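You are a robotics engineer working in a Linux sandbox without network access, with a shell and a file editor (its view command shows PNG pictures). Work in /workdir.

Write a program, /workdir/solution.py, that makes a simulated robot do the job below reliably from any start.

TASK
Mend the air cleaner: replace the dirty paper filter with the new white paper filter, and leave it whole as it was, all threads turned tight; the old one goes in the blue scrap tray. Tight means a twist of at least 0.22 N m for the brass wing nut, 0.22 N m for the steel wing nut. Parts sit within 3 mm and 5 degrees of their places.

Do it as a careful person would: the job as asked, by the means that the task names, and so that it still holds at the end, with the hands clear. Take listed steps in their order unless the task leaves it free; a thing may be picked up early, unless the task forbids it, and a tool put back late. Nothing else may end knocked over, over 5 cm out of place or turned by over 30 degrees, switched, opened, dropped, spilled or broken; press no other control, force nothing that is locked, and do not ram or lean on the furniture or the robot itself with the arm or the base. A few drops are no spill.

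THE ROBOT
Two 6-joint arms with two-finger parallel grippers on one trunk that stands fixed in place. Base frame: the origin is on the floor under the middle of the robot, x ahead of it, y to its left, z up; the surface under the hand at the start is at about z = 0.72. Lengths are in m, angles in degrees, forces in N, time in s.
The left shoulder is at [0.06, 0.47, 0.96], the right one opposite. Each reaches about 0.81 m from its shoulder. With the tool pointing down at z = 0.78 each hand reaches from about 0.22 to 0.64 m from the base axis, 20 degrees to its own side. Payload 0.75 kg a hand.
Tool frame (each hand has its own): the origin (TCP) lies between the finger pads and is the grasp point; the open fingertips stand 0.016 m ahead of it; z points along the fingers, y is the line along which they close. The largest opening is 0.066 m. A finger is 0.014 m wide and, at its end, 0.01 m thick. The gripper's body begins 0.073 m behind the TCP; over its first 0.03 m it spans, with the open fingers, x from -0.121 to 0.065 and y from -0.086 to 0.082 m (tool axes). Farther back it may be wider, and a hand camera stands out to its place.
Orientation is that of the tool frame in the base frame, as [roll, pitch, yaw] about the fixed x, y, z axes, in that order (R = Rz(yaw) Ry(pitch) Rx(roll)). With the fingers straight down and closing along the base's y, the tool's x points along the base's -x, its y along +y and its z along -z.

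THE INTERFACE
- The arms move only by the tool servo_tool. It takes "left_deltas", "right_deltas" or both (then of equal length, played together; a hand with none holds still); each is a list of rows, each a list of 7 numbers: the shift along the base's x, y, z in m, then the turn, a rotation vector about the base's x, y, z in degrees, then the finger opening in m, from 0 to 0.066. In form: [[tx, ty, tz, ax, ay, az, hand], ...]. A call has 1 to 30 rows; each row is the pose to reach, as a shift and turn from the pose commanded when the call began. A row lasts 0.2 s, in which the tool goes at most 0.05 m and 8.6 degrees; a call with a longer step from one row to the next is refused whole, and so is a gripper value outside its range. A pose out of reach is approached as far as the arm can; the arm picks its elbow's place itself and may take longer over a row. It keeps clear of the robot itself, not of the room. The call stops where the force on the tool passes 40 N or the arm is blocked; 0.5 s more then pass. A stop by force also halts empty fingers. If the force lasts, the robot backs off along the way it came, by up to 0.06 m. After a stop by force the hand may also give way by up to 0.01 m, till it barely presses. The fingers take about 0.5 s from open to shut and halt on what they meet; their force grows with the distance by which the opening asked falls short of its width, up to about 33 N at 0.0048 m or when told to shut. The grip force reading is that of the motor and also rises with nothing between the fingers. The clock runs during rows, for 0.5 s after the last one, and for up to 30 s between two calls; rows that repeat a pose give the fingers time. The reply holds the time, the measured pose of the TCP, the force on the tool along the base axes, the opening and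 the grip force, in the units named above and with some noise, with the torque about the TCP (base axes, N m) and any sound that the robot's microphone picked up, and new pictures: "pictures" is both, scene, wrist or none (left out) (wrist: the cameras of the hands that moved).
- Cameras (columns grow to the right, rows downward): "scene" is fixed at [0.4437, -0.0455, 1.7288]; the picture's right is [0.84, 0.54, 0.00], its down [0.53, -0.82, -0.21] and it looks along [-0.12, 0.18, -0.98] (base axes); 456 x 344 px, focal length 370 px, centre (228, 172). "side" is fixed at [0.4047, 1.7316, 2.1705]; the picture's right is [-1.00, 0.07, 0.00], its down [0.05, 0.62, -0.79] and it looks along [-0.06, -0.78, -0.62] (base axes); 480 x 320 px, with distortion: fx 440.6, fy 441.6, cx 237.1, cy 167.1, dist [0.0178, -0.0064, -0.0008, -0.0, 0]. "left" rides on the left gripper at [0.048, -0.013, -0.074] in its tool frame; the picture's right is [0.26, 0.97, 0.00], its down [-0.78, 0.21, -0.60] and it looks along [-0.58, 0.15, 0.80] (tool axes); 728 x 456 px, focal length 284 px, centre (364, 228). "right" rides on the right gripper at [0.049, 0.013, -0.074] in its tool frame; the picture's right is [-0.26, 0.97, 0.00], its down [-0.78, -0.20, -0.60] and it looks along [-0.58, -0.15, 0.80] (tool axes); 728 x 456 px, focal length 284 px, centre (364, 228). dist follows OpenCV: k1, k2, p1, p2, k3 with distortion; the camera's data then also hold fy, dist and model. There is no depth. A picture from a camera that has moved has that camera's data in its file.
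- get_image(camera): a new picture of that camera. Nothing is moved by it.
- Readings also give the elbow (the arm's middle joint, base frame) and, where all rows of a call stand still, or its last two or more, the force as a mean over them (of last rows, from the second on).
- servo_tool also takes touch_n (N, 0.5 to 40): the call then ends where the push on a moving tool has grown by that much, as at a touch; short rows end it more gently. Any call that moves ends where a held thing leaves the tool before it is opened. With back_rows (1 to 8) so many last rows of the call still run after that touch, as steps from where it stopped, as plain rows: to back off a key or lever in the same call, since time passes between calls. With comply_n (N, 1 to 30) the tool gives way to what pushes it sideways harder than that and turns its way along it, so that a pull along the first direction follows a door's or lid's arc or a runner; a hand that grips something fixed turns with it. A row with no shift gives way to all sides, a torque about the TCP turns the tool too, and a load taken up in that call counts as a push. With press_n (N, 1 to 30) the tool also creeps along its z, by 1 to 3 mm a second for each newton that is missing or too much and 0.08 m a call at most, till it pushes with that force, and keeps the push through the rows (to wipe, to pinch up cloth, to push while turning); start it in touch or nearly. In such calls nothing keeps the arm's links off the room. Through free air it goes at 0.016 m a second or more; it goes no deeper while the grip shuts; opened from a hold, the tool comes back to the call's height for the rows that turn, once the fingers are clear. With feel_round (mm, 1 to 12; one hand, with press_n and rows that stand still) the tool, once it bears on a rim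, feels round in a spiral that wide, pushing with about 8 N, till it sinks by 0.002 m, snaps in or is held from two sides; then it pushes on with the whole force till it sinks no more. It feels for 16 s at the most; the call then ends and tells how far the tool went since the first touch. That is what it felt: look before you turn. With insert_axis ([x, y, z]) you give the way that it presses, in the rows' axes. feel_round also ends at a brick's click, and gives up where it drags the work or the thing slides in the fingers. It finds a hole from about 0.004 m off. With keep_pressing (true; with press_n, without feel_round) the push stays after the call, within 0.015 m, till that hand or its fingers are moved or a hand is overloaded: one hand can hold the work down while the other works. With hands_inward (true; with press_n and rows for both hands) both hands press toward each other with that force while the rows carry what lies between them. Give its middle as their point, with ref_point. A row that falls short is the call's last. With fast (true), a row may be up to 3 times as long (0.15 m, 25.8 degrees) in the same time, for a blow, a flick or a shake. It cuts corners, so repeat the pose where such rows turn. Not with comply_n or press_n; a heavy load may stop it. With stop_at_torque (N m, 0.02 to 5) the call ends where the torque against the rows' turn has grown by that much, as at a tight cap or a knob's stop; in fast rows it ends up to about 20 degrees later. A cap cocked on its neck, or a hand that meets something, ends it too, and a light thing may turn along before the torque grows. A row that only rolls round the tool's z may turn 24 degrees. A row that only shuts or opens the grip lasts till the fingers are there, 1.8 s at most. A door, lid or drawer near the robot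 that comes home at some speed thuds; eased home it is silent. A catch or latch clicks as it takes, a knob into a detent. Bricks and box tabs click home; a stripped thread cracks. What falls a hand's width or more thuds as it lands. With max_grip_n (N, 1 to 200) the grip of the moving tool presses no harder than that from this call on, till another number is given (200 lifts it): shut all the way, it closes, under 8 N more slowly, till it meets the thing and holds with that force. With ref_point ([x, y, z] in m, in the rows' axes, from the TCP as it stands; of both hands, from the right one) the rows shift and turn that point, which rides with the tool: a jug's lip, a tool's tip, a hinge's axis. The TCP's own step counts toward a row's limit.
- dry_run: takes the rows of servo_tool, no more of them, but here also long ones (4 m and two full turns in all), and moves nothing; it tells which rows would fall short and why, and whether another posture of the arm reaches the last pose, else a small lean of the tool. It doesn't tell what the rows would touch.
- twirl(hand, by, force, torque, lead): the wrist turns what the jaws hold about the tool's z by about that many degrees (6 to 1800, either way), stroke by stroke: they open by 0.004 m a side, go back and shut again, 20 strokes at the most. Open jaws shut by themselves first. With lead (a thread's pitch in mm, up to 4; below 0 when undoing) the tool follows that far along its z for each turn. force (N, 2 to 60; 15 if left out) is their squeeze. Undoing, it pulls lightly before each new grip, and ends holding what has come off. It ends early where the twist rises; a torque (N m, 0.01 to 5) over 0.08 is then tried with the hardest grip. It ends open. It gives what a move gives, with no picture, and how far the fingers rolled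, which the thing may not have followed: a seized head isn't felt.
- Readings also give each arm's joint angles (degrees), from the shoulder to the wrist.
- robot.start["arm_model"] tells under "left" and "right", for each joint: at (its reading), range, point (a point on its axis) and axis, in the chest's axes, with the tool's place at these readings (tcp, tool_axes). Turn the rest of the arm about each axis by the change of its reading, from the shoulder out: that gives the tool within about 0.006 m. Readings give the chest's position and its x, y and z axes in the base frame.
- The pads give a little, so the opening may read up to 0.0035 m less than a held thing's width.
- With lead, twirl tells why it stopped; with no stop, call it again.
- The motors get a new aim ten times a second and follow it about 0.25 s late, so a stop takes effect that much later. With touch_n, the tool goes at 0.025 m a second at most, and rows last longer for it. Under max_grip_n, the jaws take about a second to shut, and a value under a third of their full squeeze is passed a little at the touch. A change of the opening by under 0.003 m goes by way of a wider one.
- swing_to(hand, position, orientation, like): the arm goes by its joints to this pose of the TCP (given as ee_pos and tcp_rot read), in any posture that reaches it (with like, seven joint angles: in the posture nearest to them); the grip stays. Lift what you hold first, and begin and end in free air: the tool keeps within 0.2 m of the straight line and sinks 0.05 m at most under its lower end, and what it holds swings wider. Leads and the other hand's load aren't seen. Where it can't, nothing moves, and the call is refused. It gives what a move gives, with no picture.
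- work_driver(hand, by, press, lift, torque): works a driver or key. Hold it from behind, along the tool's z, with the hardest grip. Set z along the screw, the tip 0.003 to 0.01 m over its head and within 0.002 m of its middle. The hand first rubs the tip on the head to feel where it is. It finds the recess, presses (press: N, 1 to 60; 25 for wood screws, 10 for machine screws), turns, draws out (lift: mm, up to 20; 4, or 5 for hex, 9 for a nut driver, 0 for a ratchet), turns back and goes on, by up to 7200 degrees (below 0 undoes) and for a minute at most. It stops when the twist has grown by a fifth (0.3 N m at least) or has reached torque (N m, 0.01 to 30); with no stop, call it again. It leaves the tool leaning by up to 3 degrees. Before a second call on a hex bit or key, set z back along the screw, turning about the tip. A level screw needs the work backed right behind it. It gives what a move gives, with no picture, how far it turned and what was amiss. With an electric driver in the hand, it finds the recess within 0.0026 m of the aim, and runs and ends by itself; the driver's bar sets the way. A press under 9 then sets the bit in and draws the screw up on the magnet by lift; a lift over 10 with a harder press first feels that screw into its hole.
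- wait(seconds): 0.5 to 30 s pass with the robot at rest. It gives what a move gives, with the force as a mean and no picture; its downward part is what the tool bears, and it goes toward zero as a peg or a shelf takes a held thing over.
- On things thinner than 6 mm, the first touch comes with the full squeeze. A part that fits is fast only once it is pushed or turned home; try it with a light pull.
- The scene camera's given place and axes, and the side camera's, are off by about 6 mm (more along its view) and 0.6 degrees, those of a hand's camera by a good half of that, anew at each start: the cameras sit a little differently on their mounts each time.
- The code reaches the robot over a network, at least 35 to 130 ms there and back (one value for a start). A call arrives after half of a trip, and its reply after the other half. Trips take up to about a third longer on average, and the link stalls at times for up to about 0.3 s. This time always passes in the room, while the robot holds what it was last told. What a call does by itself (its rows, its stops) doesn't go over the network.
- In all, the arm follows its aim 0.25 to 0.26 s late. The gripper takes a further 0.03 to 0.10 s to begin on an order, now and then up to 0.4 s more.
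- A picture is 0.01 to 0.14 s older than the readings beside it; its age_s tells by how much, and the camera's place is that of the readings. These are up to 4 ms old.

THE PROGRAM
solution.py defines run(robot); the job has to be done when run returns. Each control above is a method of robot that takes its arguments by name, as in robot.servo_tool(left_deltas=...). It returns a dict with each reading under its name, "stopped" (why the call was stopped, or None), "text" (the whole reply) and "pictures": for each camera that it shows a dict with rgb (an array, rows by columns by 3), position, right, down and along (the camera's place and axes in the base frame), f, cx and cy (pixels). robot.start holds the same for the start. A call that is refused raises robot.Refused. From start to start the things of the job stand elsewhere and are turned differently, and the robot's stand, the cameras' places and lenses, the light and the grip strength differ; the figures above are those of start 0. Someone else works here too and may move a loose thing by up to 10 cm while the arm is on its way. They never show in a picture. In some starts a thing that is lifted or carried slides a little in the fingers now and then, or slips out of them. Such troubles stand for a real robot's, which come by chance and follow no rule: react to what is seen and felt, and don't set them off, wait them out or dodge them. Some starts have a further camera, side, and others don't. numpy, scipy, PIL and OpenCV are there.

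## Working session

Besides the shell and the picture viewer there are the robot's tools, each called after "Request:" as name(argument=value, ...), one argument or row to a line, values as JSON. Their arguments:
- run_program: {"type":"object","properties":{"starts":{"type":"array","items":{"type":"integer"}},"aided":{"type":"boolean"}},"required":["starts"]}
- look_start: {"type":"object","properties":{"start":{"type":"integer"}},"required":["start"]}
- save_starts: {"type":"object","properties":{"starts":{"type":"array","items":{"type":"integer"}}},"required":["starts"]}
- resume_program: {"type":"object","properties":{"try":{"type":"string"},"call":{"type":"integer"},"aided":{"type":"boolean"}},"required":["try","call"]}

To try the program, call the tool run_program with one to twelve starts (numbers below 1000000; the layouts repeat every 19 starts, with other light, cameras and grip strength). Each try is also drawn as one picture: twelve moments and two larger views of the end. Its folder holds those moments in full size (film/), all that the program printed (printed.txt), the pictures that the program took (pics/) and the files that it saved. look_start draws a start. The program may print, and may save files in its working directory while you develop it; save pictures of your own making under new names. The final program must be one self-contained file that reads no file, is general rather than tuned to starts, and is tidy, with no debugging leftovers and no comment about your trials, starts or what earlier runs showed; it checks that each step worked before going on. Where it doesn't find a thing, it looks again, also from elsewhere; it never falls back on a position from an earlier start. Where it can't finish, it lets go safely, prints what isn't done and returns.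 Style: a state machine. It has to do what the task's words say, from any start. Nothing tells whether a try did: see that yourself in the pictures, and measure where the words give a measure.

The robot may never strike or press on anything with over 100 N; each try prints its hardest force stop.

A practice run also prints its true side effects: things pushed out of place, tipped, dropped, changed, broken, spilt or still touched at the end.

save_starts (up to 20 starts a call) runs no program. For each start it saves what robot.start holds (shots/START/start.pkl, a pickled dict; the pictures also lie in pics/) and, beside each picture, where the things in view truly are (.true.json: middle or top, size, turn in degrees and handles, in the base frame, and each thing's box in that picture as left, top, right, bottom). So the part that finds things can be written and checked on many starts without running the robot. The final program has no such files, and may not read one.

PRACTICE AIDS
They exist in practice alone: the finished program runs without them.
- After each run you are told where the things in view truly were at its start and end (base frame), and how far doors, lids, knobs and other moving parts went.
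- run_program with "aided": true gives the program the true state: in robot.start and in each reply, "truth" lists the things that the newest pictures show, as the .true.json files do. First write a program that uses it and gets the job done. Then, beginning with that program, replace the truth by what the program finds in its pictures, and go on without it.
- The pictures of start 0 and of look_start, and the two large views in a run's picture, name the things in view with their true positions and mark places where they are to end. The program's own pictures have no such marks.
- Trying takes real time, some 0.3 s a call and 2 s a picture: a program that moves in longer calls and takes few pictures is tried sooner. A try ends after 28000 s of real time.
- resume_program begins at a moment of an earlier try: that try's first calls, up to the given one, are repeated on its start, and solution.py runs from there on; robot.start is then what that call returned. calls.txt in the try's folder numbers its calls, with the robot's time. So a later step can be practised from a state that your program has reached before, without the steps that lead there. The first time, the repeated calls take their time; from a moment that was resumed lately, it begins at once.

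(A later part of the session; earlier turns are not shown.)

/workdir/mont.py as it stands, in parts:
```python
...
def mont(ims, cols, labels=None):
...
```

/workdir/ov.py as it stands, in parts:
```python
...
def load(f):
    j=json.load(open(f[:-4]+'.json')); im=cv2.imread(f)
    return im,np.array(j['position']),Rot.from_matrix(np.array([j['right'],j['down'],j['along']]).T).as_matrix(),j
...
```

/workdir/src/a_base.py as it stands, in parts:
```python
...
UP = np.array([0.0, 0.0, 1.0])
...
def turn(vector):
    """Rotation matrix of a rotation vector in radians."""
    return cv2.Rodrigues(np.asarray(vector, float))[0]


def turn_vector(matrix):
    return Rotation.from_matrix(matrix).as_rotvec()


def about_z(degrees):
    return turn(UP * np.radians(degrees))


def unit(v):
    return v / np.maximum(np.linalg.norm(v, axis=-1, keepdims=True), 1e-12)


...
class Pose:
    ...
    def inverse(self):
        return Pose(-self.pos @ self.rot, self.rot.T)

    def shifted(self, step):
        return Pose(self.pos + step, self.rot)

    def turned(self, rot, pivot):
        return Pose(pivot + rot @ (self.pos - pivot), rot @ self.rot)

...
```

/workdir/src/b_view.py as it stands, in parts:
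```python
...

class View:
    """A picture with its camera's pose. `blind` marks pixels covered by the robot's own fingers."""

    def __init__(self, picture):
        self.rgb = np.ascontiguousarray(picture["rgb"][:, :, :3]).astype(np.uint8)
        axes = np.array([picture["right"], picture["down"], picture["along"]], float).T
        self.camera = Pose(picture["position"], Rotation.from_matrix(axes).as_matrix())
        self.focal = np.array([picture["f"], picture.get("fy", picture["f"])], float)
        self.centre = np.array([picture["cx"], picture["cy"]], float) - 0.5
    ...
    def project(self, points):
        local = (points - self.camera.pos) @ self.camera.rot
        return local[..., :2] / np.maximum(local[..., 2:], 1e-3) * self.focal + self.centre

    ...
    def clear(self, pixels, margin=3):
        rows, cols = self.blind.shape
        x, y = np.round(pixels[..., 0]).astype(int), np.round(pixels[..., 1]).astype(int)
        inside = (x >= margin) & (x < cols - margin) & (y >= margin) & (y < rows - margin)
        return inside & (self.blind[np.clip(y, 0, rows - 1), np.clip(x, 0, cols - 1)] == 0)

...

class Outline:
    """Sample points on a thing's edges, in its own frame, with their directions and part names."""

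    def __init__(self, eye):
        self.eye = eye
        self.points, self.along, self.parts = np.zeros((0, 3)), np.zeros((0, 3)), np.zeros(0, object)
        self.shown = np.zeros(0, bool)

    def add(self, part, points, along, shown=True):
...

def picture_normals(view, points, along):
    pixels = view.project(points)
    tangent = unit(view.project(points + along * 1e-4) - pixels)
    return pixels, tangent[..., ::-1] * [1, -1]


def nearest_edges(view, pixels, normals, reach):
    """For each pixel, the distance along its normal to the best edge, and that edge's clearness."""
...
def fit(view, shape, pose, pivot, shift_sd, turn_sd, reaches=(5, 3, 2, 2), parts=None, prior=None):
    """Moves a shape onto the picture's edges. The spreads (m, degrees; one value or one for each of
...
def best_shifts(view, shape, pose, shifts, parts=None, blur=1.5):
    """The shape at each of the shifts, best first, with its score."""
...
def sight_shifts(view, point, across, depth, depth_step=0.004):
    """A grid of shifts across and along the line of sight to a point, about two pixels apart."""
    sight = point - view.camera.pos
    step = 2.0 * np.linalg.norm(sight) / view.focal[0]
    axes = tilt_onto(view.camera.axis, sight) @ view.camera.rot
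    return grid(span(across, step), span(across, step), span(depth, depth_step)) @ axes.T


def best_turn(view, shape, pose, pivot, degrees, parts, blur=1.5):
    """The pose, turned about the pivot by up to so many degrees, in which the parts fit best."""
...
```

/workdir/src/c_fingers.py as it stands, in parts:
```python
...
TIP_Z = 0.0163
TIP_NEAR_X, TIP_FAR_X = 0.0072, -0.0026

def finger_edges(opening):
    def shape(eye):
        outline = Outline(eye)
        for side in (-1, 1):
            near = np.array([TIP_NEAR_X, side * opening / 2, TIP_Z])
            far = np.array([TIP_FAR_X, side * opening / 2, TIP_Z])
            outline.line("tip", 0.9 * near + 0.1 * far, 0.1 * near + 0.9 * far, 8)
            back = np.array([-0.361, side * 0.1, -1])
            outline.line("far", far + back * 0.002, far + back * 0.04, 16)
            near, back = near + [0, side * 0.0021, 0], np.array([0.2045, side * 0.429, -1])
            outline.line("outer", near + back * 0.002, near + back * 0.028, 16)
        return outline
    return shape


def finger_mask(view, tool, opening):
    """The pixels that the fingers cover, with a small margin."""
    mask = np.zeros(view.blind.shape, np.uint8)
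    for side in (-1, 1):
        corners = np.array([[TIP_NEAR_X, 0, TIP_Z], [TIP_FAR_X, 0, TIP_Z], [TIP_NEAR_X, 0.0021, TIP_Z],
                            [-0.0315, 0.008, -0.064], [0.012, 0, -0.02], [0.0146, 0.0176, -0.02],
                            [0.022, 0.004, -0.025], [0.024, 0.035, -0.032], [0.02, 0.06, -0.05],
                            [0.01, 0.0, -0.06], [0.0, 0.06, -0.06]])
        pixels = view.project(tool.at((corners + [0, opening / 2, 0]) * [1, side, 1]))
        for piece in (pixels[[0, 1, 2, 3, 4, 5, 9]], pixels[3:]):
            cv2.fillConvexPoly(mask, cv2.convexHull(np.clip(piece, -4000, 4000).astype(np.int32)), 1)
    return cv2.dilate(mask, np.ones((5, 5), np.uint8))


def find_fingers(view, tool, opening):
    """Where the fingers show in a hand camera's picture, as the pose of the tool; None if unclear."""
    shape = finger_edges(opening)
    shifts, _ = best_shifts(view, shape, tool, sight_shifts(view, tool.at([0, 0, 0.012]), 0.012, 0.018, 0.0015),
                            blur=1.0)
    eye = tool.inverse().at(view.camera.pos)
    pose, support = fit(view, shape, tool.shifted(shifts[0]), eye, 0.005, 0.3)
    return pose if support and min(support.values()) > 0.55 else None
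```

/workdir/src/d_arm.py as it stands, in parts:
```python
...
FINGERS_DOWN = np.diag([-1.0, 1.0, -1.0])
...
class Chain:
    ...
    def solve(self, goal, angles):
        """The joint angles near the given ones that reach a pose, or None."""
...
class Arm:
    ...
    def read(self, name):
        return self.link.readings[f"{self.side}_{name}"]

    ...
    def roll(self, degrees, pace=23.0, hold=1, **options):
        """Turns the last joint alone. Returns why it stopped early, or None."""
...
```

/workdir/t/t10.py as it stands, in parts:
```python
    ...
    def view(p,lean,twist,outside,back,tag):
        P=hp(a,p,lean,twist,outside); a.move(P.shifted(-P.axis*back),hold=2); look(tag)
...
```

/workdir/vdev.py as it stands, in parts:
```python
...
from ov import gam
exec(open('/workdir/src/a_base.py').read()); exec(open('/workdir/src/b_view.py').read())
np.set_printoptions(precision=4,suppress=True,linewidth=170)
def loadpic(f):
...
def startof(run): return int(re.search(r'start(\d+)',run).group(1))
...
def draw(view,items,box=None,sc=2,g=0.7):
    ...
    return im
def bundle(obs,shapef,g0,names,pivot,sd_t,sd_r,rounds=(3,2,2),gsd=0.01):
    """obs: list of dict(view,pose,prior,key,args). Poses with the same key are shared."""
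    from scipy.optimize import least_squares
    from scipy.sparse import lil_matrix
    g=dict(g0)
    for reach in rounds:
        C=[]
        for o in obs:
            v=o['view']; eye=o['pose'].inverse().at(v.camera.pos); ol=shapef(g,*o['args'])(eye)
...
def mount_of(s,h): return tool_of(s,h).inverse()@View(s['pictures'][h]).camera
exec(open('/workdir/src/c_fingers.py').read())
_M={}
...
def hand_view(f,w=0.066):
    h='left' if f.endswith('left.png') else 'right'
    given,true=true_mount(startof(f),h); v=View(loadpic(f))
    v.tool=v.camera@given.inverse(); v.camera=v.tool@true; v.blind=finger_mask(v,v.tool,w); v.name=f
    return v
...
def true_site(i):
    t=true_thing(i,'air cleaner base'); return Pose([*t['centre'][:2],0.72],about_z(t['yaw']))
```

View /workdir/tmp/a.png

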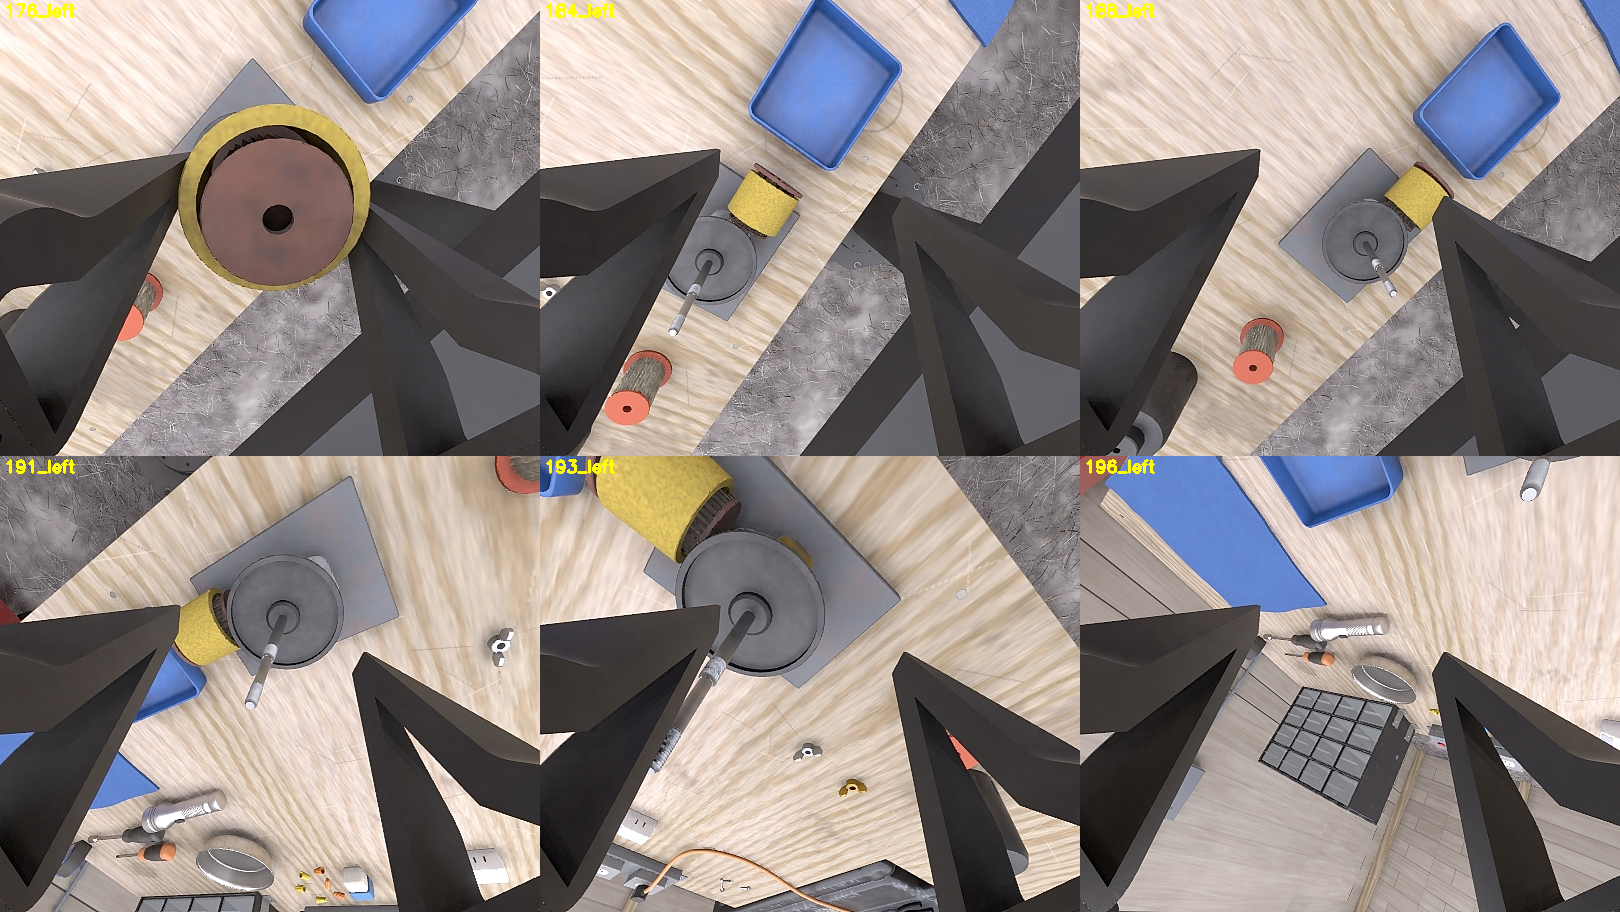

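```bash
cd /workdir; mkdir -p old; cp -r src old/src1; cp vdev.py devh.py old/; python3 - <<'EOF'
s=open('src/b_view.py').read()
i=s.index('class Outline:'); j=s.index('def picture_normals')
new='''class Tube:
    """An upright cylinder, with a bore if one is given. `shows` names the edges that stand out."""

    def __init__(self, radius, low, high, bore=0.0, shows="top foot sides bore"):
        self.radius, self.low, self.high, self.bore, self.shows = radius, low, high, bore, shows.split()

    def edges(self, eye):
        """Points on the edges as seen from the eye, and the edges' directions."""
        rings = {"top": (self.radius, self.high), "foot": (self.radius, self.low),
                 "bore": (self.bore, self.high), "depth": (self.bore, self.low)}
        found = [circle(*rings[name]) for name in self.shows if name in rings and rings[name][0] > 0]
        distance = np.hypot(*eye[:2])
        if "sides" in self.shows and distance > 1.1 * self.radius:
            for side in (-1, 1):
                angle = np.arctan2(eye[1], eye[0]) + side * np.arccos(self.radius / distance)
                foot = self.radius * np.array([np.cos(angle), np.sin(angle), 0])
                found.append(line(foot + UP * self.low, foot + UP * self.high))
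        return found

    def hides(self, points, eye):
        ray = eye - points
        rise = np.where(np.abs(ray[:, 2]) < 1e-9, 1e-9, ray[:, 2])
        ends = np.sort(np.clip((np.array([[self.low + SKIN], [self.high - SKIN]]) - points[:, 2]) / rise, 0, 1), axis=0)
        nearest = -(points[:, :2] * ray[:, :2]).sum(1) / np.maximum((ray[:, :2] ** 2).sum(1), 1e-12)
        shares = np.vstack([ends, np.clip(nearest, *ends)])
        gaps = np.linalg.norm(points[:, :2] + shares[:, :, None] * ray[:, :2], axis=2)
        margin = np.where(shares * np.linalg.norm(ray, axis=1) > 0.012, 0.0008, -SKIN)
        in_bore = np.all(gaps[:2] < self.bore - margin[:2], axis=0) & (self.bore > 0)
        return (ends[1] > ends[0]) & (gaps[2] < self.radius + margin[2]) & ~in_bore


class Slab:
    """A convex polygon, its corners in counter-clockwise order, drawn out between two heights."""

    def __init__(self, corners, low, high):
        corners = np.asarray(corners, float)
        self.bottom, self.top = (np.column_stack([corners, np.full(len(corners), z)]) for z in (low, high))
        self.normals = np.vstack([unit(np.cross(np.roll(self.top, -1, 0) - self.top, UP)), UP, -UP])
        self.offsets = np.r_[(self.normals[:-2] * self.top).sum(1), high, -low]

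    def edges(self, eye):
        """Points on the slab's outline as seen from the eye, and the outline's directions."""
        *sides, top, bottom = self.normals @ eye > self.offsets
        found = []
        for i, side in enumerate(sides):
            for face, corners in ((top, self.top), (bottom, self.bottom)):
                if face != side:
                    found.append(line(corners[i], corners[(i + 1) % len(sides)]))
            if side != sides[i - 1]:
                found.append(line(self.bottom[i], self.top[i]))
        return found

    def hides(self, points, eye):
        outside = points @ self.normals.T - self.offsets + SKIN
        leaving = (eye - points) @ self.normals.T
        shares = -outside / np.where(np.abs(leaving) < 1e-12, 1e-12, leaving)
        return np.where(leaving < 0, shares, 0).max(1).clip(0) < np.where(leaving >= 0, shares, 1).min(1)


def line(a, b, count=None):
    count = count or int(np.clip(np.linalg.norm(b - a) / 0.0017, 2, 14))
    return a + (b - a) * ((np.arange(count) + 0.5) / count)[:, None], np.tile(unit(b - a), (count, 1))


def circle(radius, z):
    angles = np.linspace(0, 2 * np.pi, 16 if radius < 0.0055 else 32 if radius < 0.015 else 64, endpoint=False)
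    out = np.column_stack([np.cos(angles), np.sin(angles), 0 * angles])
    return out * radius + UP * z, np.cross(UP, out)


class Shape:
    """Named solids, each with its pose, that may hide each other."""

    def __init__(self, *pieces):
        self.pieces = [(name, solid, pose[0] if pose else Pose()) for name, solid, *pose in pieces]

    def __add__(self, other):
        return Shape(*self.pieces, *other.pieces)

    def placed(self, pose):
        return Shape(*[(name, solid, pose @ own) for name, solid, own in self.pieces])

    @property
    def names(self):
        return [name for name, _, _ in self.pieces]

    def edges(self, eye, names=None):
        found = [(pose.at(points), along @ pose.rot.T, np.full(len(points), name, object))
                 for name, solid, pose in self.pieces if names is None or name in names
                 for points, along in solid.edges(pose.inverse().at(eye))]
        return [np.concatenate(column) for column in zip(*found)]

    def hides(self, points, eye):
        return np.any([solid.hides(pose.inverse().at(points), pose.inverse().at(eye))
                       for _, solid, pose in self.pieces], axis=0)


def trace(view, shape, pose, parts=None):
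    """A shape's visible edge points in the base frame, their directions, and their solids' names."""
    eye = pose.inverse().at(view.camera.pos)
    points, along, names = shape.edges(eye, parts)
    keep = ~shape.hides(points, eye)
    return pose.at(points[keep]), along[keep] @ pose.rot.T, names[keep]


'''
s=s[:i]+new+s[j:]
s=s.replace('''class View:''','''SKIN = 0.0002


class View:''',1)
open('src/b_view.py','w').write(s)
s=open('src/c_fingers.py').read()
i=s.index('def finger_edges'); j=s.index('def finger_mask')
s=s[:i]+'''class Fingers:
    """The fingers' edges that a hand camera sees."""

    def __init__(self, opening):
        self.opening = opening

    def edges(self, eye):
        found = []
        for side in (-1, 1):
            near = np.array([TIP_NEAR_X, side * self.opening / 2, TIP_Z])
            far = np.array([TIP_FAR_X, side * self.opening / 2, TIP_Z])
            found.append(line(0.9 * near + 0.1 * far, 0.1 * near + 0.9 * far, 8))
            back = np.array([-0.361, side * 0.1, -1])
            found.append(line(far + back * 0.002, far + back * 0.04, 16))
            near, back = near + [0, side * 0.0021, 0], np.array([0.2045, side * 0.429, -1])
            found.append(line(near + back * 0.002, near + back * 0.028, 16))
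        return found

    def hides(self, points, eye):
        return np.zeros(len(points), bool)


'''+s[j:]
s=s.replace("shape = finger_edges(opening)","shape = Shape((\"fingers\", Fingers(opening)))").replace('min(support.values()) > 0.55','support["all"] > 0.7')
open('src/c_fingers.py','w').write(s)
s=open('vdev.py').read()
i=s.index('def bundle'); j=s.index('_S={}')
s=s[:i]+'''def bundle(obs,g0,names,pivot,sd_t,sd_r,rounds=(3,2,2),gsd=0.01):
    """obs: dict(view,pose,prior,shape=f(g),parts). every obs has its own pose."""
    g=dict(g0); ng=len(names)
    for reach in rounds:
        A=np.zeros((ng,ng)); B=np.zeros(ng); keep=[]; st={}
        for o in obs:
            v=o['view']; P=o['pose']; eye=P.inverse().at(v.camera.pos); sh=o['shape'](g); pts,al,nm=sh.edges(eye,o.get('parts'))
            px,nr=picture_normals(v,P.at(pts),al@P.rot.T); k=np.where(~sh.hides(pts,eye)&v.clear(px))[0]
            off,cl=nearest_edges(v,px[k],nr[k],reach); W=P.at(pts[k])
            d=lambda m:((v.project(W+m)-px[k])*nr[k]).sum(1)*1e6
            G=[]
            for n in names:
                p2=o['shape']({**g,n:g[n]+1e-6}).edges(eye,o.get('parts'))[0]
                G.append(d((p2-pts)[k]@P.rot.T) if p2.shape==pts.shape else 0*off)
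            G=np.array(G).reshape(ng,len(k)).T
            J=np.column_stack([d(m*1e-6) for m in list(np.eye(3))+[np.cross(a,W-P.at(pivot)) for a in np.eye(3)]])
            w=cl/(1+(off/(0.5*reach))**2)**2
            sp=np.r_[np.broadcast_to(o.get('sd_t',sd_t),3),np.radians(np.broadcast_to(o.get('sd_r',sd_r),3))]
            stray=np.r_[P.at(pivot)-o['prior'].at(pivot),turn_vector(P.rot@o['prior'].rot.T)]
            H=np.linalg.inv((J.T*w)@J+np.diag(sp**-2.)); b=(J.T*w)@off-stray/sp**2; C=(J.T*w)@G
            A+=(G.T*w)@G-C.T@H@C; B+=(G.T*w)@off-C.T@H@b; keep.append((H,b,C))
            for n_,e,c in zip(nm[k],off,cl): st.setdefault(n_,[]).append(e if c>0.2 else np.nan)
            o['good']=np.mean((np.abs(off)<1)&(cl>0.2))
        A+=np.eye(ng)/gsd**2; x=np.linalg.solve(A,B)
        for n,dx in zip(names,x): g[n]+=dx
        for o,(H,b,C) in zip(obs,keep):
            d=H@(b-C@x); o['pose']=o['pose'].turned(turn(d[3:]),o['pose'].at(pivot)).shifted(d[:3])
    sd=np.sqrt(np.diag(np.linalg.inv(A)))*0.5
    print({n:(round(g[n]*1000,2),round(s*1000,2)) for n,s in zip(names,sd)})
    print({p:(len(e),round(float(np.mean(np.abs(e)<1)),2),round(float(np.nanmedian(np.abs(e))),2)) for p,e in st.items()})
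    print([round(o['good'],2) for o in obs])
    return g
'''+s[j:]
s=s.replace("np.set_printoptions(precision=4,suppress=True,linewidth=170)","np.set_printoptions(precision=4,suppress=True,linewidth=170,legacy='1.25')")
open('vdev.py','w').write(s)
EOF
cat > cal_s.py <<'EOF'
from vdev import *
def at(x,y,z): return Pose([x,y,z])
def base(g):
    return Shape(('plate',Slab(np.array([[1,1],[-1,1],[-1,-1],[1,-1]])*[0.08,0.06],0,g['zp'])),
      ('flange',Tube(g['rf'],g['zfl'],g['zf'],g['bf'],'top bore')),('floor',Tube(g['rf']-0.0005,g['zfl'],0.066,0,'')),
      ('spigot',Tube(g['rsp'],0.066,g['zsp'],0,'top foot')),
      ('stud',Tube(g['r8'],0.066,g['z8'],0,'sides')),('stud',Tube(g['r6'],g['z8'],g['z6'],0,'sides')),('tip',Tube(g['rt'],g['z6'],g['zt'],0,'top')))
def filt(g):
    return Shape(('sole',Tube(g['rb'],0,g['hb'],0,'top foot')),('pleats',Tube(g['rp'],g['hb'],0.06-g['hc'],0,'sides')),('cap',Tube(g['rc'],0.06-g['hc'],0.06,g['bc'],'top foot bore')))
def sleeve(g): return Shape(('sleeve',Tube(g['rs'],0,0.044,g['bs'],'top foot sides bore')))
g=dict(zp=0.012,rf=0.045,zfl=0.062,zf=0.070,bf=0.042,rsp=0.010,zsp=0.072,r8=0.004,z8=0.137,r6=0.003,z6=0.180,rt=0.0023,zt=0.181,
  rb=0.029,hb=0.004,rp=0.0215,hc=0.0025,rc=0.0225,bc=0.005,rs=0.029,bs=0.0237,fx=0,fy=0,sx=0,sy=0,dz=0.0)
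def stack(g): return base(g)+filt(g).placed(at(g['fx'],g['fy'],0.066))+sleeve(g).placed(at(g['sx'],g['sy'],0.070+g['dz']))
def locate(v,shape,prior,top,piv,rest):
    piv=np.array([0,0,piv])
    S,sc=best_shifts(v,shape,prior,sight_shifts(v,prior.at(piv),0.02,0.02),top)
    P,_=fit(v,shape,prior.shifted(S[0]),piv,0.01,0.01,parts=top,reaches=(4,3))
    P=best_turn(v,shape,P,piv,7,rest)
    return fit(v,shape,P,piv,0.01,4)
if __name__=='__main__':
    obs=[]; prior=true_site(9)
    for f in ['019_start9/pics/148','019_start9/pics/150','019_start9/pics/154','021_start9/pics/160','021_start9/pics/162','021_start9/pics/165','021_start9/pics/167']:
        v=hand_view(f'runs/{f}_left.png'); P,sup=locate(v,stack(g),prior,['cap'],0.126,['plate','flange','stud','tip'])
        obs.append(dict(view=v,pose=P,prior=prior,shape=stack))
    for f in ['184','188','191','193']:
        v=hand_view(f'runs/023_start9/pics/{f}_left.png'); P,sup=locate(v,base(g),prior,['flange'],0.07,['plate','stud','tip'])
        obs.append(dict(view=v,pose=P,prior=prior,shape=base))
    g=bundle(obs,g,['sx','sy','fx','fy'],np.array([0,0,0.12]),0.02,5,rounds=(8,6,5,4))
    g=bundle(obs,g,'zp rf zf bf rsp zsp r8 r6 rt zt rb hc rc bc rs bs fx fy sx sy dz rp'.split(),np.array([0,0,0.12]),0.02,5,rounds=(4,3,3,2,2,2,1.5,1.5))
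    cv2.imwrite('tmp/a.png',mont([draw(o['view'],[(o['shape'](g),o['pose'])],(200,0,540,400),1.5) for o in obs[1:3]+obs[5:7]+obs[9:]],3))
EOF
python3 cal_s.py
```

```text
{'sx': (-0.21, 0.02), 'sy': (1.71, 0.02), 'fx': (0.2, 0.01), 'fy': (0.52, 0.02)}
{'plate': (478, 0.81, 0.36), 'flange': (1032, 0.61, 0.7), 'stud': (431, 0.74, 0.56), 'tip': (135, 0.66, 0.7), 'sole': (131, 0.72, 0.54), 'cap': (651, 0.82, 0.39), 'sleeve': (678, 0.32, 1.5), 'pleats': (1, 0.0, 1.24), 'spigot': (171, 0.63, 0.75)}
[0.64, 0.54, 0.5, 0.63, 0.7, 0.65, 0.64, 0.73, 0.82, 0.68, 0.6]
{'zp': (12.93, 0.16), 'rf': (45.22, 0.04), 'zf': (69.87, 0.1), 'bf': (41.24, 0.04), 'rsp': (10.95, 0.04), 'zsp': (73.94, 0.17), 'r8': (3.79, 0.03), 'r6': (2.79, 0.01), 'rt': (1.93, 0.02), 'zt': (181.7, 0.08), 'rb': (28.92, 0.04), 'hc': (0.03, 0.05), 'rc': (22.71, 0.04), 'bc': (4.55, 0.03), 'rs': (28.86, 0.04), 'bs': (23.6, 0.04), 'fx': (0.22, 0.01), 'fy': (0.67, 0.02), 'sx': (-0.42, 0.02), 'sy': (2.94, 0.02), 'dz': (0.2, 0.09), 'rp': (21.27, 0.12)}
{'plate': (465, 0.94, 0.09), 'flange': (1035, 0.93, 0.12), 'stud': (411, 0.92, 0.38), 'tip': (134, 0.98, 0.14), 'sole': (138, 0.93, 0.31), 'cap': (894, 0.93, 0.15), 'sleeve': (629, 0.96, 0.15), 'pleats': (2, 1.0, 0.16), 'spigot': (175, 0.85, 0.25)}
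[0.95, 0.96, 0.89, 0.98, 0.97, 0.99, 0.99, 0.74, 0.96, 0.86, 0.88]
```

View /workdir/tmp/a.png

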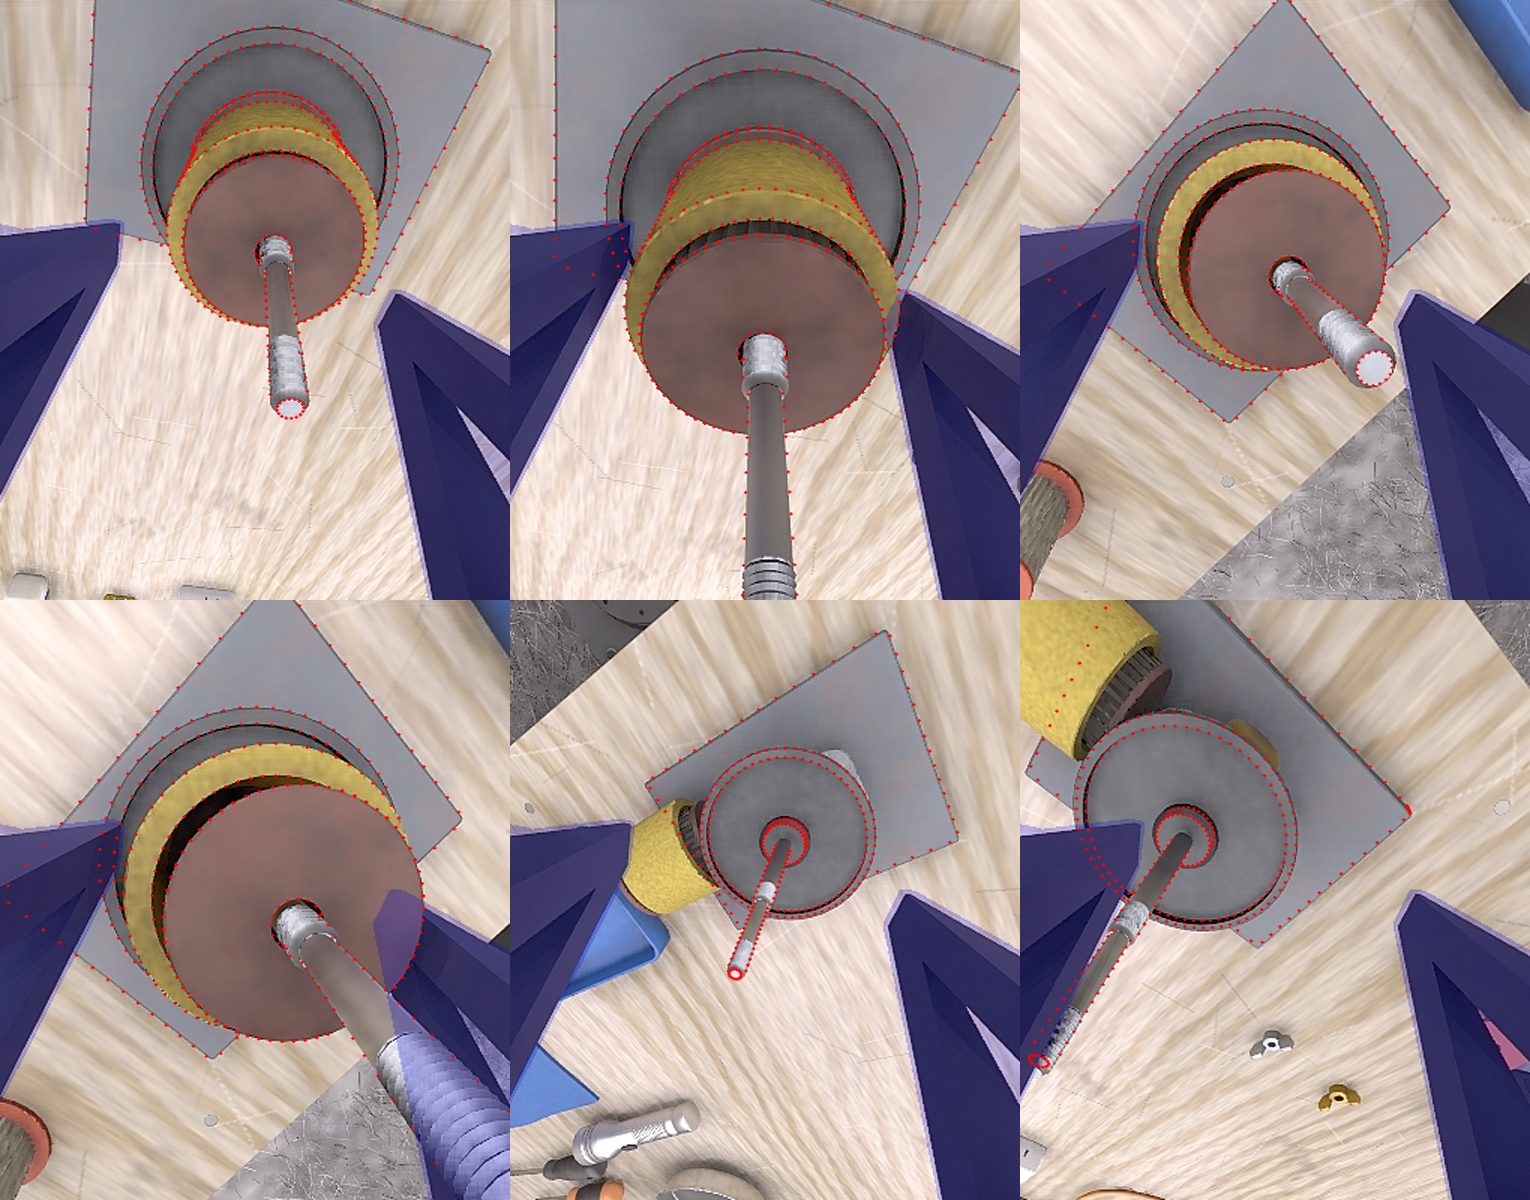

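```bash
cd /workdir; cat > cal_n.py <<'EOF'
from cal_s import *
g.update(zp=0.0125,rf=0.0452,bf=0.0412,rsp=0.011,zsp=0.074,r8=0.0039,r6=0.0029,rt=0.0019,zt=0.1815,z6=0.1803,rc=0.0227,hc=0.002,bc=0.0046,bs=0.0236,rp=0.0213)
g.update(cr=0.0374,cs=0.038,cz=0.0864,kr=0.0195,kb=0.0037,cx=0,cy=0)
for p,(r,b) in dict(s=(0.007,0.0034),b=(0.008,0.0044)).items():
    g.update({p+'r':r,p+'b':b,p+'h':0.009})
g.update(t=0.0018,x0=0.007,z0=0.001,x1=0.016,z1=0.007,x2=0.0185,z2=0.013,x3=0.017,z3=0.018,x4=0.011,z4=0.018,x5=0.0055,z5=0.009)
def nut(g,p):
    w=Slab([(g[f'x{i}'],g[f'z{i}']) for i in range(6)],-g['t'],g['t']); R=turn([np.pi/2,0,0])
    return Shape(('boss',Tube(g[p+'r'],0,g[p+'h'],g[p+'b'],'top foot sides bore')),('wings',w,Pose(rot=R)),('wings',w,Pose(rot=about_z(180)@R)))
def cover(g):
    return Shape(('lid',Tube(g['cr'],g['cz']-0.001,g['cz'],0,'top')),('skirt',Tube(g['cs'],0,g['cz']-0.003,0,'sides foot')),('knob',Tube(g['kr'],g['cz'],0.102,g['kb'],'top foot sides bore')))
def closed(g): return base(g)+cover(g).placed(at(g['cx'],g['cy'],0.066))
def whole(g): return closed(g)+nut(g,'s').placed(at(0,0,0.168))
def find_nut(v,sh,P,across=0.012,depth=0.012):
    best=None
    for yaw in range(0,180,10):
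        Q=Pose(P.pos,P.rot@about_z(yaw)); S,sc=best_shifts(v,sh,Q,sight_shifts(v,P.pos,across,depth,0.003),blur=1.2)
        if best is None or sc[0]>best[0]: best=sc[0],Q.shifted(S[0])
    return fit(v,sh,best[1],np.array([0,0,0.009]),0.004,(3,3,10),reaches=(3,2,2))
if __name__=='__main__':
    obs=[]
    for run in sorted(glob.glob('runs/007*')):
        i=startof(run); h='left' if i in(4,9) else 'right'
        for f in sorted(glob.glob(f'{run}/pics/*_{h}.png'))[1:11]:
            v=hand_view(f); P,sup=locate(v,whole(g),true_site(i),['lid','knob'],0.16,['plate','flange','skirt'])
            obs.append(dict(view=v,pose=P,prior=true_site(i),shape=whole))
    n=len(obs)
    for f,w,p,pos in (('017_start9/pics/079',0.046,'s',(0.533,0.298)),('017_start9/pics/081',0.066,'s',(0.533,0.298)),('019_start9/pics/146',0.066,'b',(0.544,0.382)),
        ('017_start9/pics/073',0.013,'s',None),('017_start9/pics/068',0.013,'s',None),('019_start9/pics/140',0.0147,'b',None),('019_start9/pics/138',0.0147,'b',None)):
        v=hand_view(f'runs/{f}_left.png',w)
        if pos: P=Pose([*pos,0.72])
        else: P=v.tool@Pose([0,0,0.018],FINGERS_DOWN:=np.diag([-1.,1,-1])); v.blind[:]=0
        Q,sup=find_nut(v,nut(g,p),P); print(f,sup,(v.tool.inverse()@Q).pos)
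        obs.append(dict(view=v,pose=Q,prior=Q,shape=lambda g,p=p:nut(g,p),sd_t=0.003,sd_r=2))
    g=bundle(obs,g,'cr cs cz kr kb sr sb sh br bb bh t x0 x1 z1 x2 z2 x3 z3 x4 z4 x5 z0 zp zt'.split(),np.array([0,0,0.01]),0.02,5,rounds=(3,3,3,2,2,2,2,1.5,1.5),gsd=0.001)
    pickle.dump(g,open('tmp/g.pkl','wb'))
    def crop(o,z):
        c=o['view'].project(o['pose'].at([0,0,z])).astype(int); c=np.clip(c,70,[650,380]); return draw(o['view'],[(o['shape'](g),o['pose'])],(c[0]-65,c[1]-65,c[0]+65,c[1]+65),3)
    cv2.imwrite('tmp/a.png',mont([crop(o,0.01) for o in obs[n:]]+[crop(o,0.175) for o in obs[1:n:8]],4))
EOF
python3 cal_n.py
```

```text
017_start9/pics/079 {'wings': 0.75, 'boss': 0.9830508474576272, 'all': 0.8785046728971962} [-0.0055 -0.0044  0.0279]
017_start9/pics/081 {'wings': 0.9375, 'boss': 0.953125, 'all': 0.9464285714285714} [-0.0013 -0.0021  0.0716]
019_start9/pics/146 {'wings': 0.8478260869565217, 'boss': 0.9666666666666667, 'all': 0.9150943396226415} [-0.0082 -0.0006  0.046 ]
017_start9/pics/073 {'wings': 0.7446808510638298, 'boss': 0.8983050847457628, 'all': 0.8301886792452831} [-0.0022  0.0003  0.0199]
017_start9/pics/068 {'wings': 0.723404255319149, 'boss': 0.9322033898305084, 'all': 0.839622641509434} [-0.0026  0.0009  0.0208]
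019_start9/pics/140 {'wings': 0.7391304347826086, 'boss': 0.9310344827586207, 'all': 0.8461538461538461} [-0.0019  0.      0.0178]
019_start9/pics/138 {'wings': 0.8043478260869565, 'boss': 0.8305084745762712, 'all': 0.819047619047619} [-0.0023  0.0003  0.0185]
{'cr': (37.06, 0.02), 'cs': (38.67, 0.02), 'cz': (86.43, 0.02), 'kr': (19.5, 0.01), 'kb': (3.7, 0.5), 'sr': (7.23, 0.01), 'sb': (3.35, 0.01), 'sh': (8.24, 0.02), 'br': (8.01, 0.03), 'bb': (4.36, 0.03), 'bh': (8.96, 0.07), 't': (1.77, 0.01), 'x0': (7.44, 0.08), 'x1': (14.97, 0.06), 'z1': (4.85, 0.07), 'x2': (18.9, 0.02), 'z2': (11.72, 0.06), 'x3': (16.89, 0.04), 'z3': (17.11, 0.05), 'x4': (9.66, 0.05), 'z4': (16.61, 0.05), 'x5': (5.67, 0.02), 'z0': (2.2, 0.07), 'zp': (12.55, 0.08), 'zt': (180.54, 0.03)}
{'plate': (898, 0.94, 0.1), 'flange': (1721, 0.91, 0.16), 'stud': (200, 0.74, 0.59), 'tip': (640, 0.84, 0.25), 'lid': (2358, 0.89, 0.16), 'skirt': (1688, 0.52, 0.7), 'knob': (4159, 0.62, 0.71), 'boss': (2510, 0.86, 0.33), 'wings': (2265, 0.86, 0.26)}
[0.79, 0.84, 0.82, 0.79, 0.77, 0.78, 0.83, 0.78, 0.8, 0.71, 0.48, 0.76, 0.73, 0.71, 0.76, 0.8, 0.75, 0.7, 0.76, 0.68, 0.78, 0.81, 0.79, 0.79, 0.64, 0.79, 0.74, 0.7, 0.72, 0.68, 0.81, 0.83, 0.82, 0.82, 0.85, 0.81, 0.85, 0.81, 0.83, 0.79, 0.93, 0.95, 0.95, 0.9, 0.81, 0.91, 0.91]
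```

View /workdir/tmp/a.png

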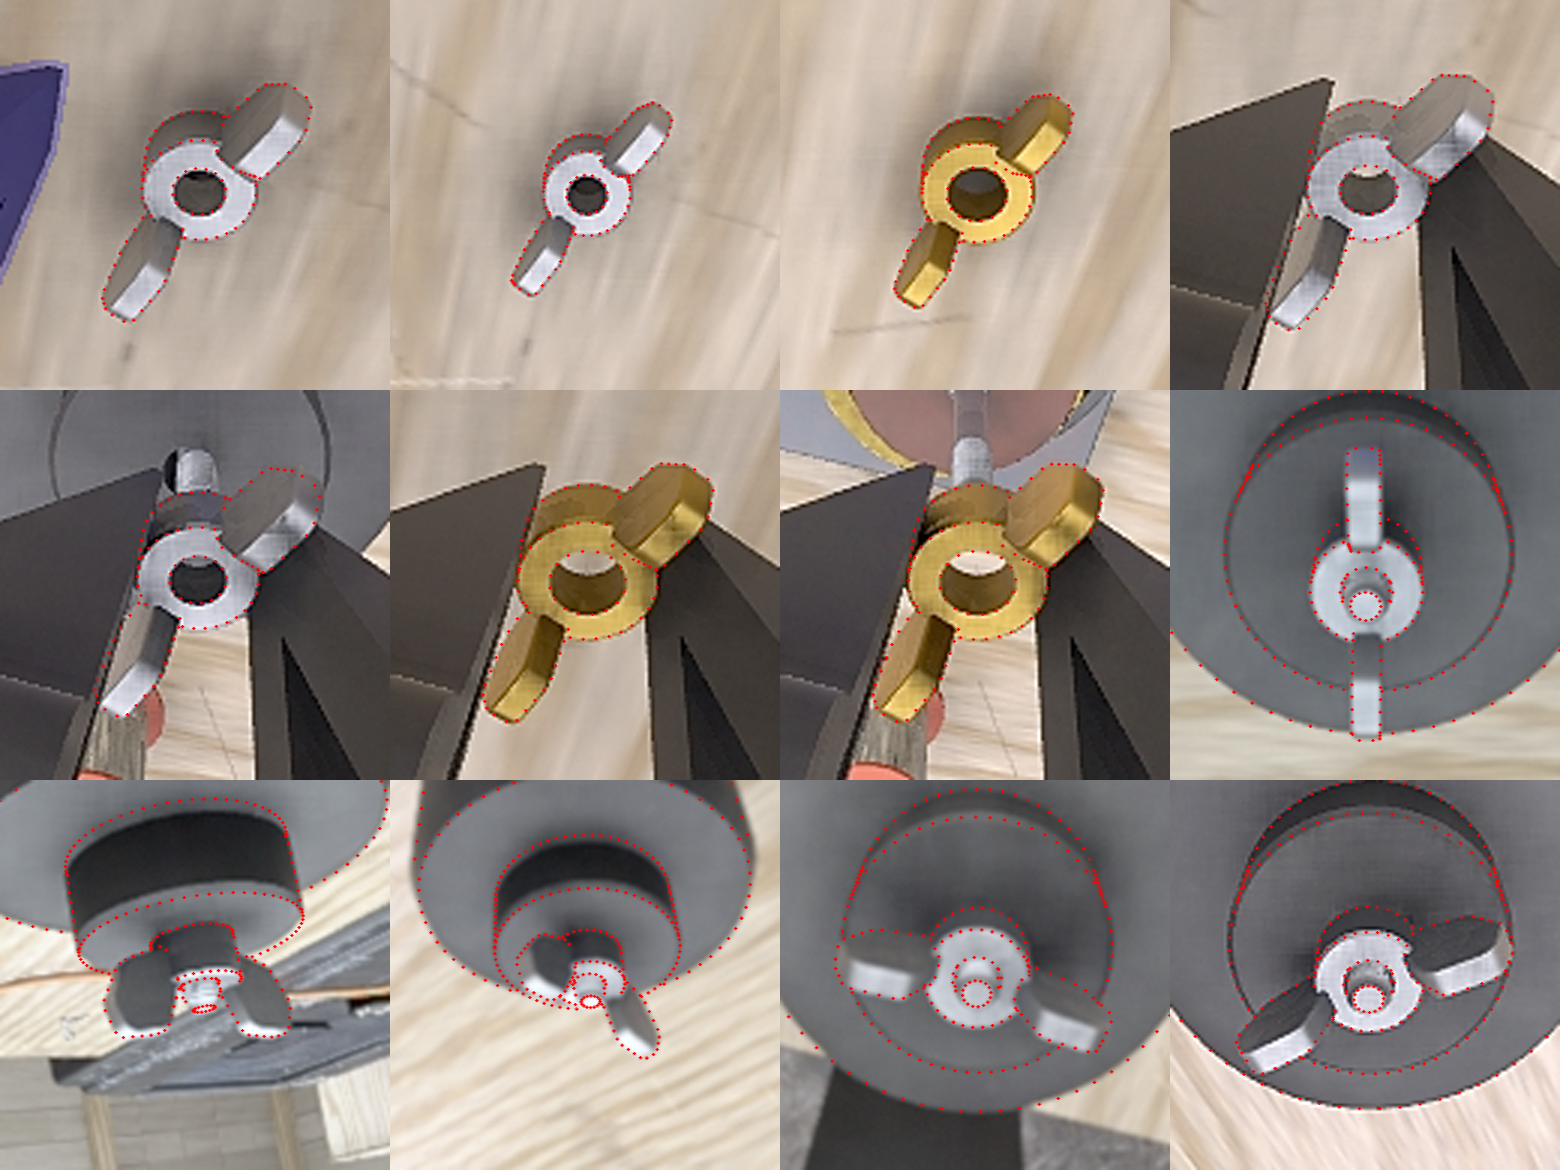

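```bash
cd /workdir; cat > cal_n2.py <<'EOF'
from cal_n import *
import cal_n
g=pickle.load(open('tmp/g.pkl','rb')); g.update(kz=0.1005,nz=0.1665,cf=0.039,cm=0.038,zt=0.1805,z6=0.1795)
def cover(g):
    return Shape(('lid',Tube(g['cr'],0.05,g['cz'],0,'top')),('mid',Tube(g['cm'],0.03,0.05,0,'sides')),('skirt',Tube(g['cf'],0,0.01,0,'foot')),('knob',Tube(g['kr'],g['cz'],g['kz'],g['kb'],'top foot sides bore')))
def closed(g): return base(g)+cover(g).placed(at(g['cx'],g['cy'],0.066))
def whole(g): return closed(g)+nut(g,'s').placed(at(0,0,g['nz']))
obs=[]
for run in sorted(glob.glob('runs/007*')):
    i=startof(run); h='left' if i in(4,9) else 'right'
    for f in sorted(glob.glob(f'{run}/pics/*_{h}.png'))[1:11]:
        v=hand_view(f); P,sup=locate(v,whole(g),true_site(i),['lid','knob'],0.16,['plate','flange'])
        obs.append(dict(view=v,pose=P,prior=true_site(i),shape=whole))
n=len(obs)
for f,w,p,pos in (('017_start9/pics/079',0.046,'s',(0.533,0.298)),('017_start9/pics/081',0.066,'s',(0.533,0.298)),('019_start9/pics/146',0.066,'b',(0.544,0.382)),
    ('017_start9/pics/073',0.013,'s',None),('017_start9/pics/068',0.013,'s',None),('019_start9/pics/140',0.0147,'b',None),('019_start9/pics/138',0.0147,'b',None)):
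    v=hand_view(f'runs/{f}_left.png',w)
    if pos: P=Pose([*pos,0.72])
    else: P=v.tool@Pose([0,0,0.018],FINGERS_DOWN:=np.diag([-1.,1,-1])); v.blind[:]=0
    Q,sup=find_nut(v,nut(g,p),P)
    obs.append(dict(view=v,pose=Q,prior=Q,shape=lambda g,p=p:nut(g,p),sd_t=0.003,sd_r=2))
m=len(obs)
for f,w,pos in (('017_start9/pics/097',0.066,(0.455,0.475)),('023_start9/pics/199',0.066,(0.455,0.475)),('017_start9/pics/089',0.039,None),('017_start9/pics/092',0.039,None)):
    v=hand_view(f'runs/{f}_left.png',w)
    P=Pose([*pos,0.72]) if pos else v.tool@Pose([0,0,0.106],FINGERS_DOWN)
    Q,sup=locate(v,cover(g),P,['lid','knob'],0.09,['lid','knob','skirt','mid']); print(sup,(v.tool.inverse()@Q).pos)
    obs.append(dict(view=v,pose=Q,prior=Q,shape=cover,sd_t=0.003,sd_r=2))
g=bundle(obs,g,'cr cm cf cz kr kb kz nz sr sb sh br bb bh t x0 x1 z1 x2 z2 x3 z3 x4 z4 x5 z0 zp zt rt rf bf'.split(),np.array([0,0,0.01]),0.02,5,rounds=(3,3,3,2,2,2,2,1.5,1.5,1.5,1.5),gsd=0.001)
pickle.dump(g,open('tmp/g2.pkl','wb'))
def crop(o,z,r=65):
    c=o['view'].project(o['pose'].at([0,0,z])).astype(int); c=np.clip(c,r+2,[720-r,450-r]); return draw(o['view'],[(o['shape'](g),o['pose'])],(c[0]-r,c[1]-r,c[0]+r,c[1]+r),195/r)
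cv2.imwrite('tmp/a.png',mont([crop(o,0.07,150) for o in obs[m:]]+[crop(o,0.175) for o in obs[1:n:8]]+[crop(o,0.12,150) for o in obs[1:n:16]],4))
EOF
python3 cal_n2.py
```

```text
{'lid': 0.8125, 'skirt': 0.85, 'mid': 0.2727272727272727, 'knob': 0.8145161290322581, 'all': 0.7652173913043478} [ 0.0022 -0.0019  0.1523]
{'lid': 0.96875, 'skirt': 1.0, 'mid': 0.0, 'knob': 0.8527131782945736, 'all': 0.8237704918032787} [-0.1347  0.0449  0.1817]
{'lid': 0.5, 'skirt': 0.42105263157894735, 'mid': 0.7727272727272727, 'knob': 0.8369565217391305, 'all': 0.6983240223463687} [ 0.0007 -0.0015  0.1032]
{'lid': 0.9130434782608695, 'skirt': 0.8333333333333334, 'mid': 0.5454545454545454, 'knob': 0.6451612903225806, 'all': 0.7206703910614525} [-0.0025  0.0001  0.1047]
{'cr': (36.82, 0.04), 'cm': (39.01, 0.03), 'cf': (39.82, 0.03), 'cz': (86.81, 0.09), 'kr': (19.9, 0.02), 'kb': (3.78, 0.03), 'kz': (101.26, 0.09), 'nz': (168.01, 0.09), 'sr': (7.13, 0.01), 'sb': (3.33, 0.01), 'sh': (8.63, 0.03), 'br': (7.92, 0.03), 'bb': (4.33, 0.03), 'bh': (9.18, 0.07), 't': (1.8, 0.01), 'x0': (7.44, 0.08), 'x1': (14.81, 0.07), 'z1': (5.25, 0.08), 'x2': (18.74, 0.03), 'z2': (12.07, 0.07), 'x3': (16.86, 0.04), 'z3': (17.2, 0.06), 'x4': (9.55, 0.05), 'z4': (16.78, 0.06), 'x5': (5.53, 0.02), 'z0': (2.64, 0.08), 'zp': (12.27, 0.14), 'zt': (180.8, 0.09), 'rt': (1.85, 0.01), 'rf': (45.15, 0.03), 'bf': (41.12, 0.02)}
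{'plate': (912, 0.96, 0.1), 'flange': (1751, 0.93, 0.14), 'stud': (162, 0.71, 0.83), 'tip': (640, 0.87, 0.22), 'lid': (2576, 0.89, 0.14), 'mid': (924, 0.48, 0.86), 'skirt': (632, 0.83, 0.26), 'knob': (4524, 0.76, 0.37), 'boss': (2600, 0.87, 0.29), 'wings': (2196, 0.86, 0.26)}
[0.88, 0.92, 0.91, 0.85, 0.81, 0.85, 0.83, 0.84, 0.76, 0.6, 0.86, 0.83, 0.78, 0.84, 0.78, 0.83, 0.83, 0.82, 0.63, 0.61, 0.84, 0.82, 0.82, 0.83, 0.82, 0.86, 0.82, 0.82, 0.72, 0.76, 0.89, 0.89, 0.89, 0.9, 0.9, 0.9, 0.85, 0.85, 0.83, 0.84, 0.95, 0.98, 0.95, 0.89, 0.86, 0.91, 0.89, 0.84, 0.88, 0.74, 0.71]
```

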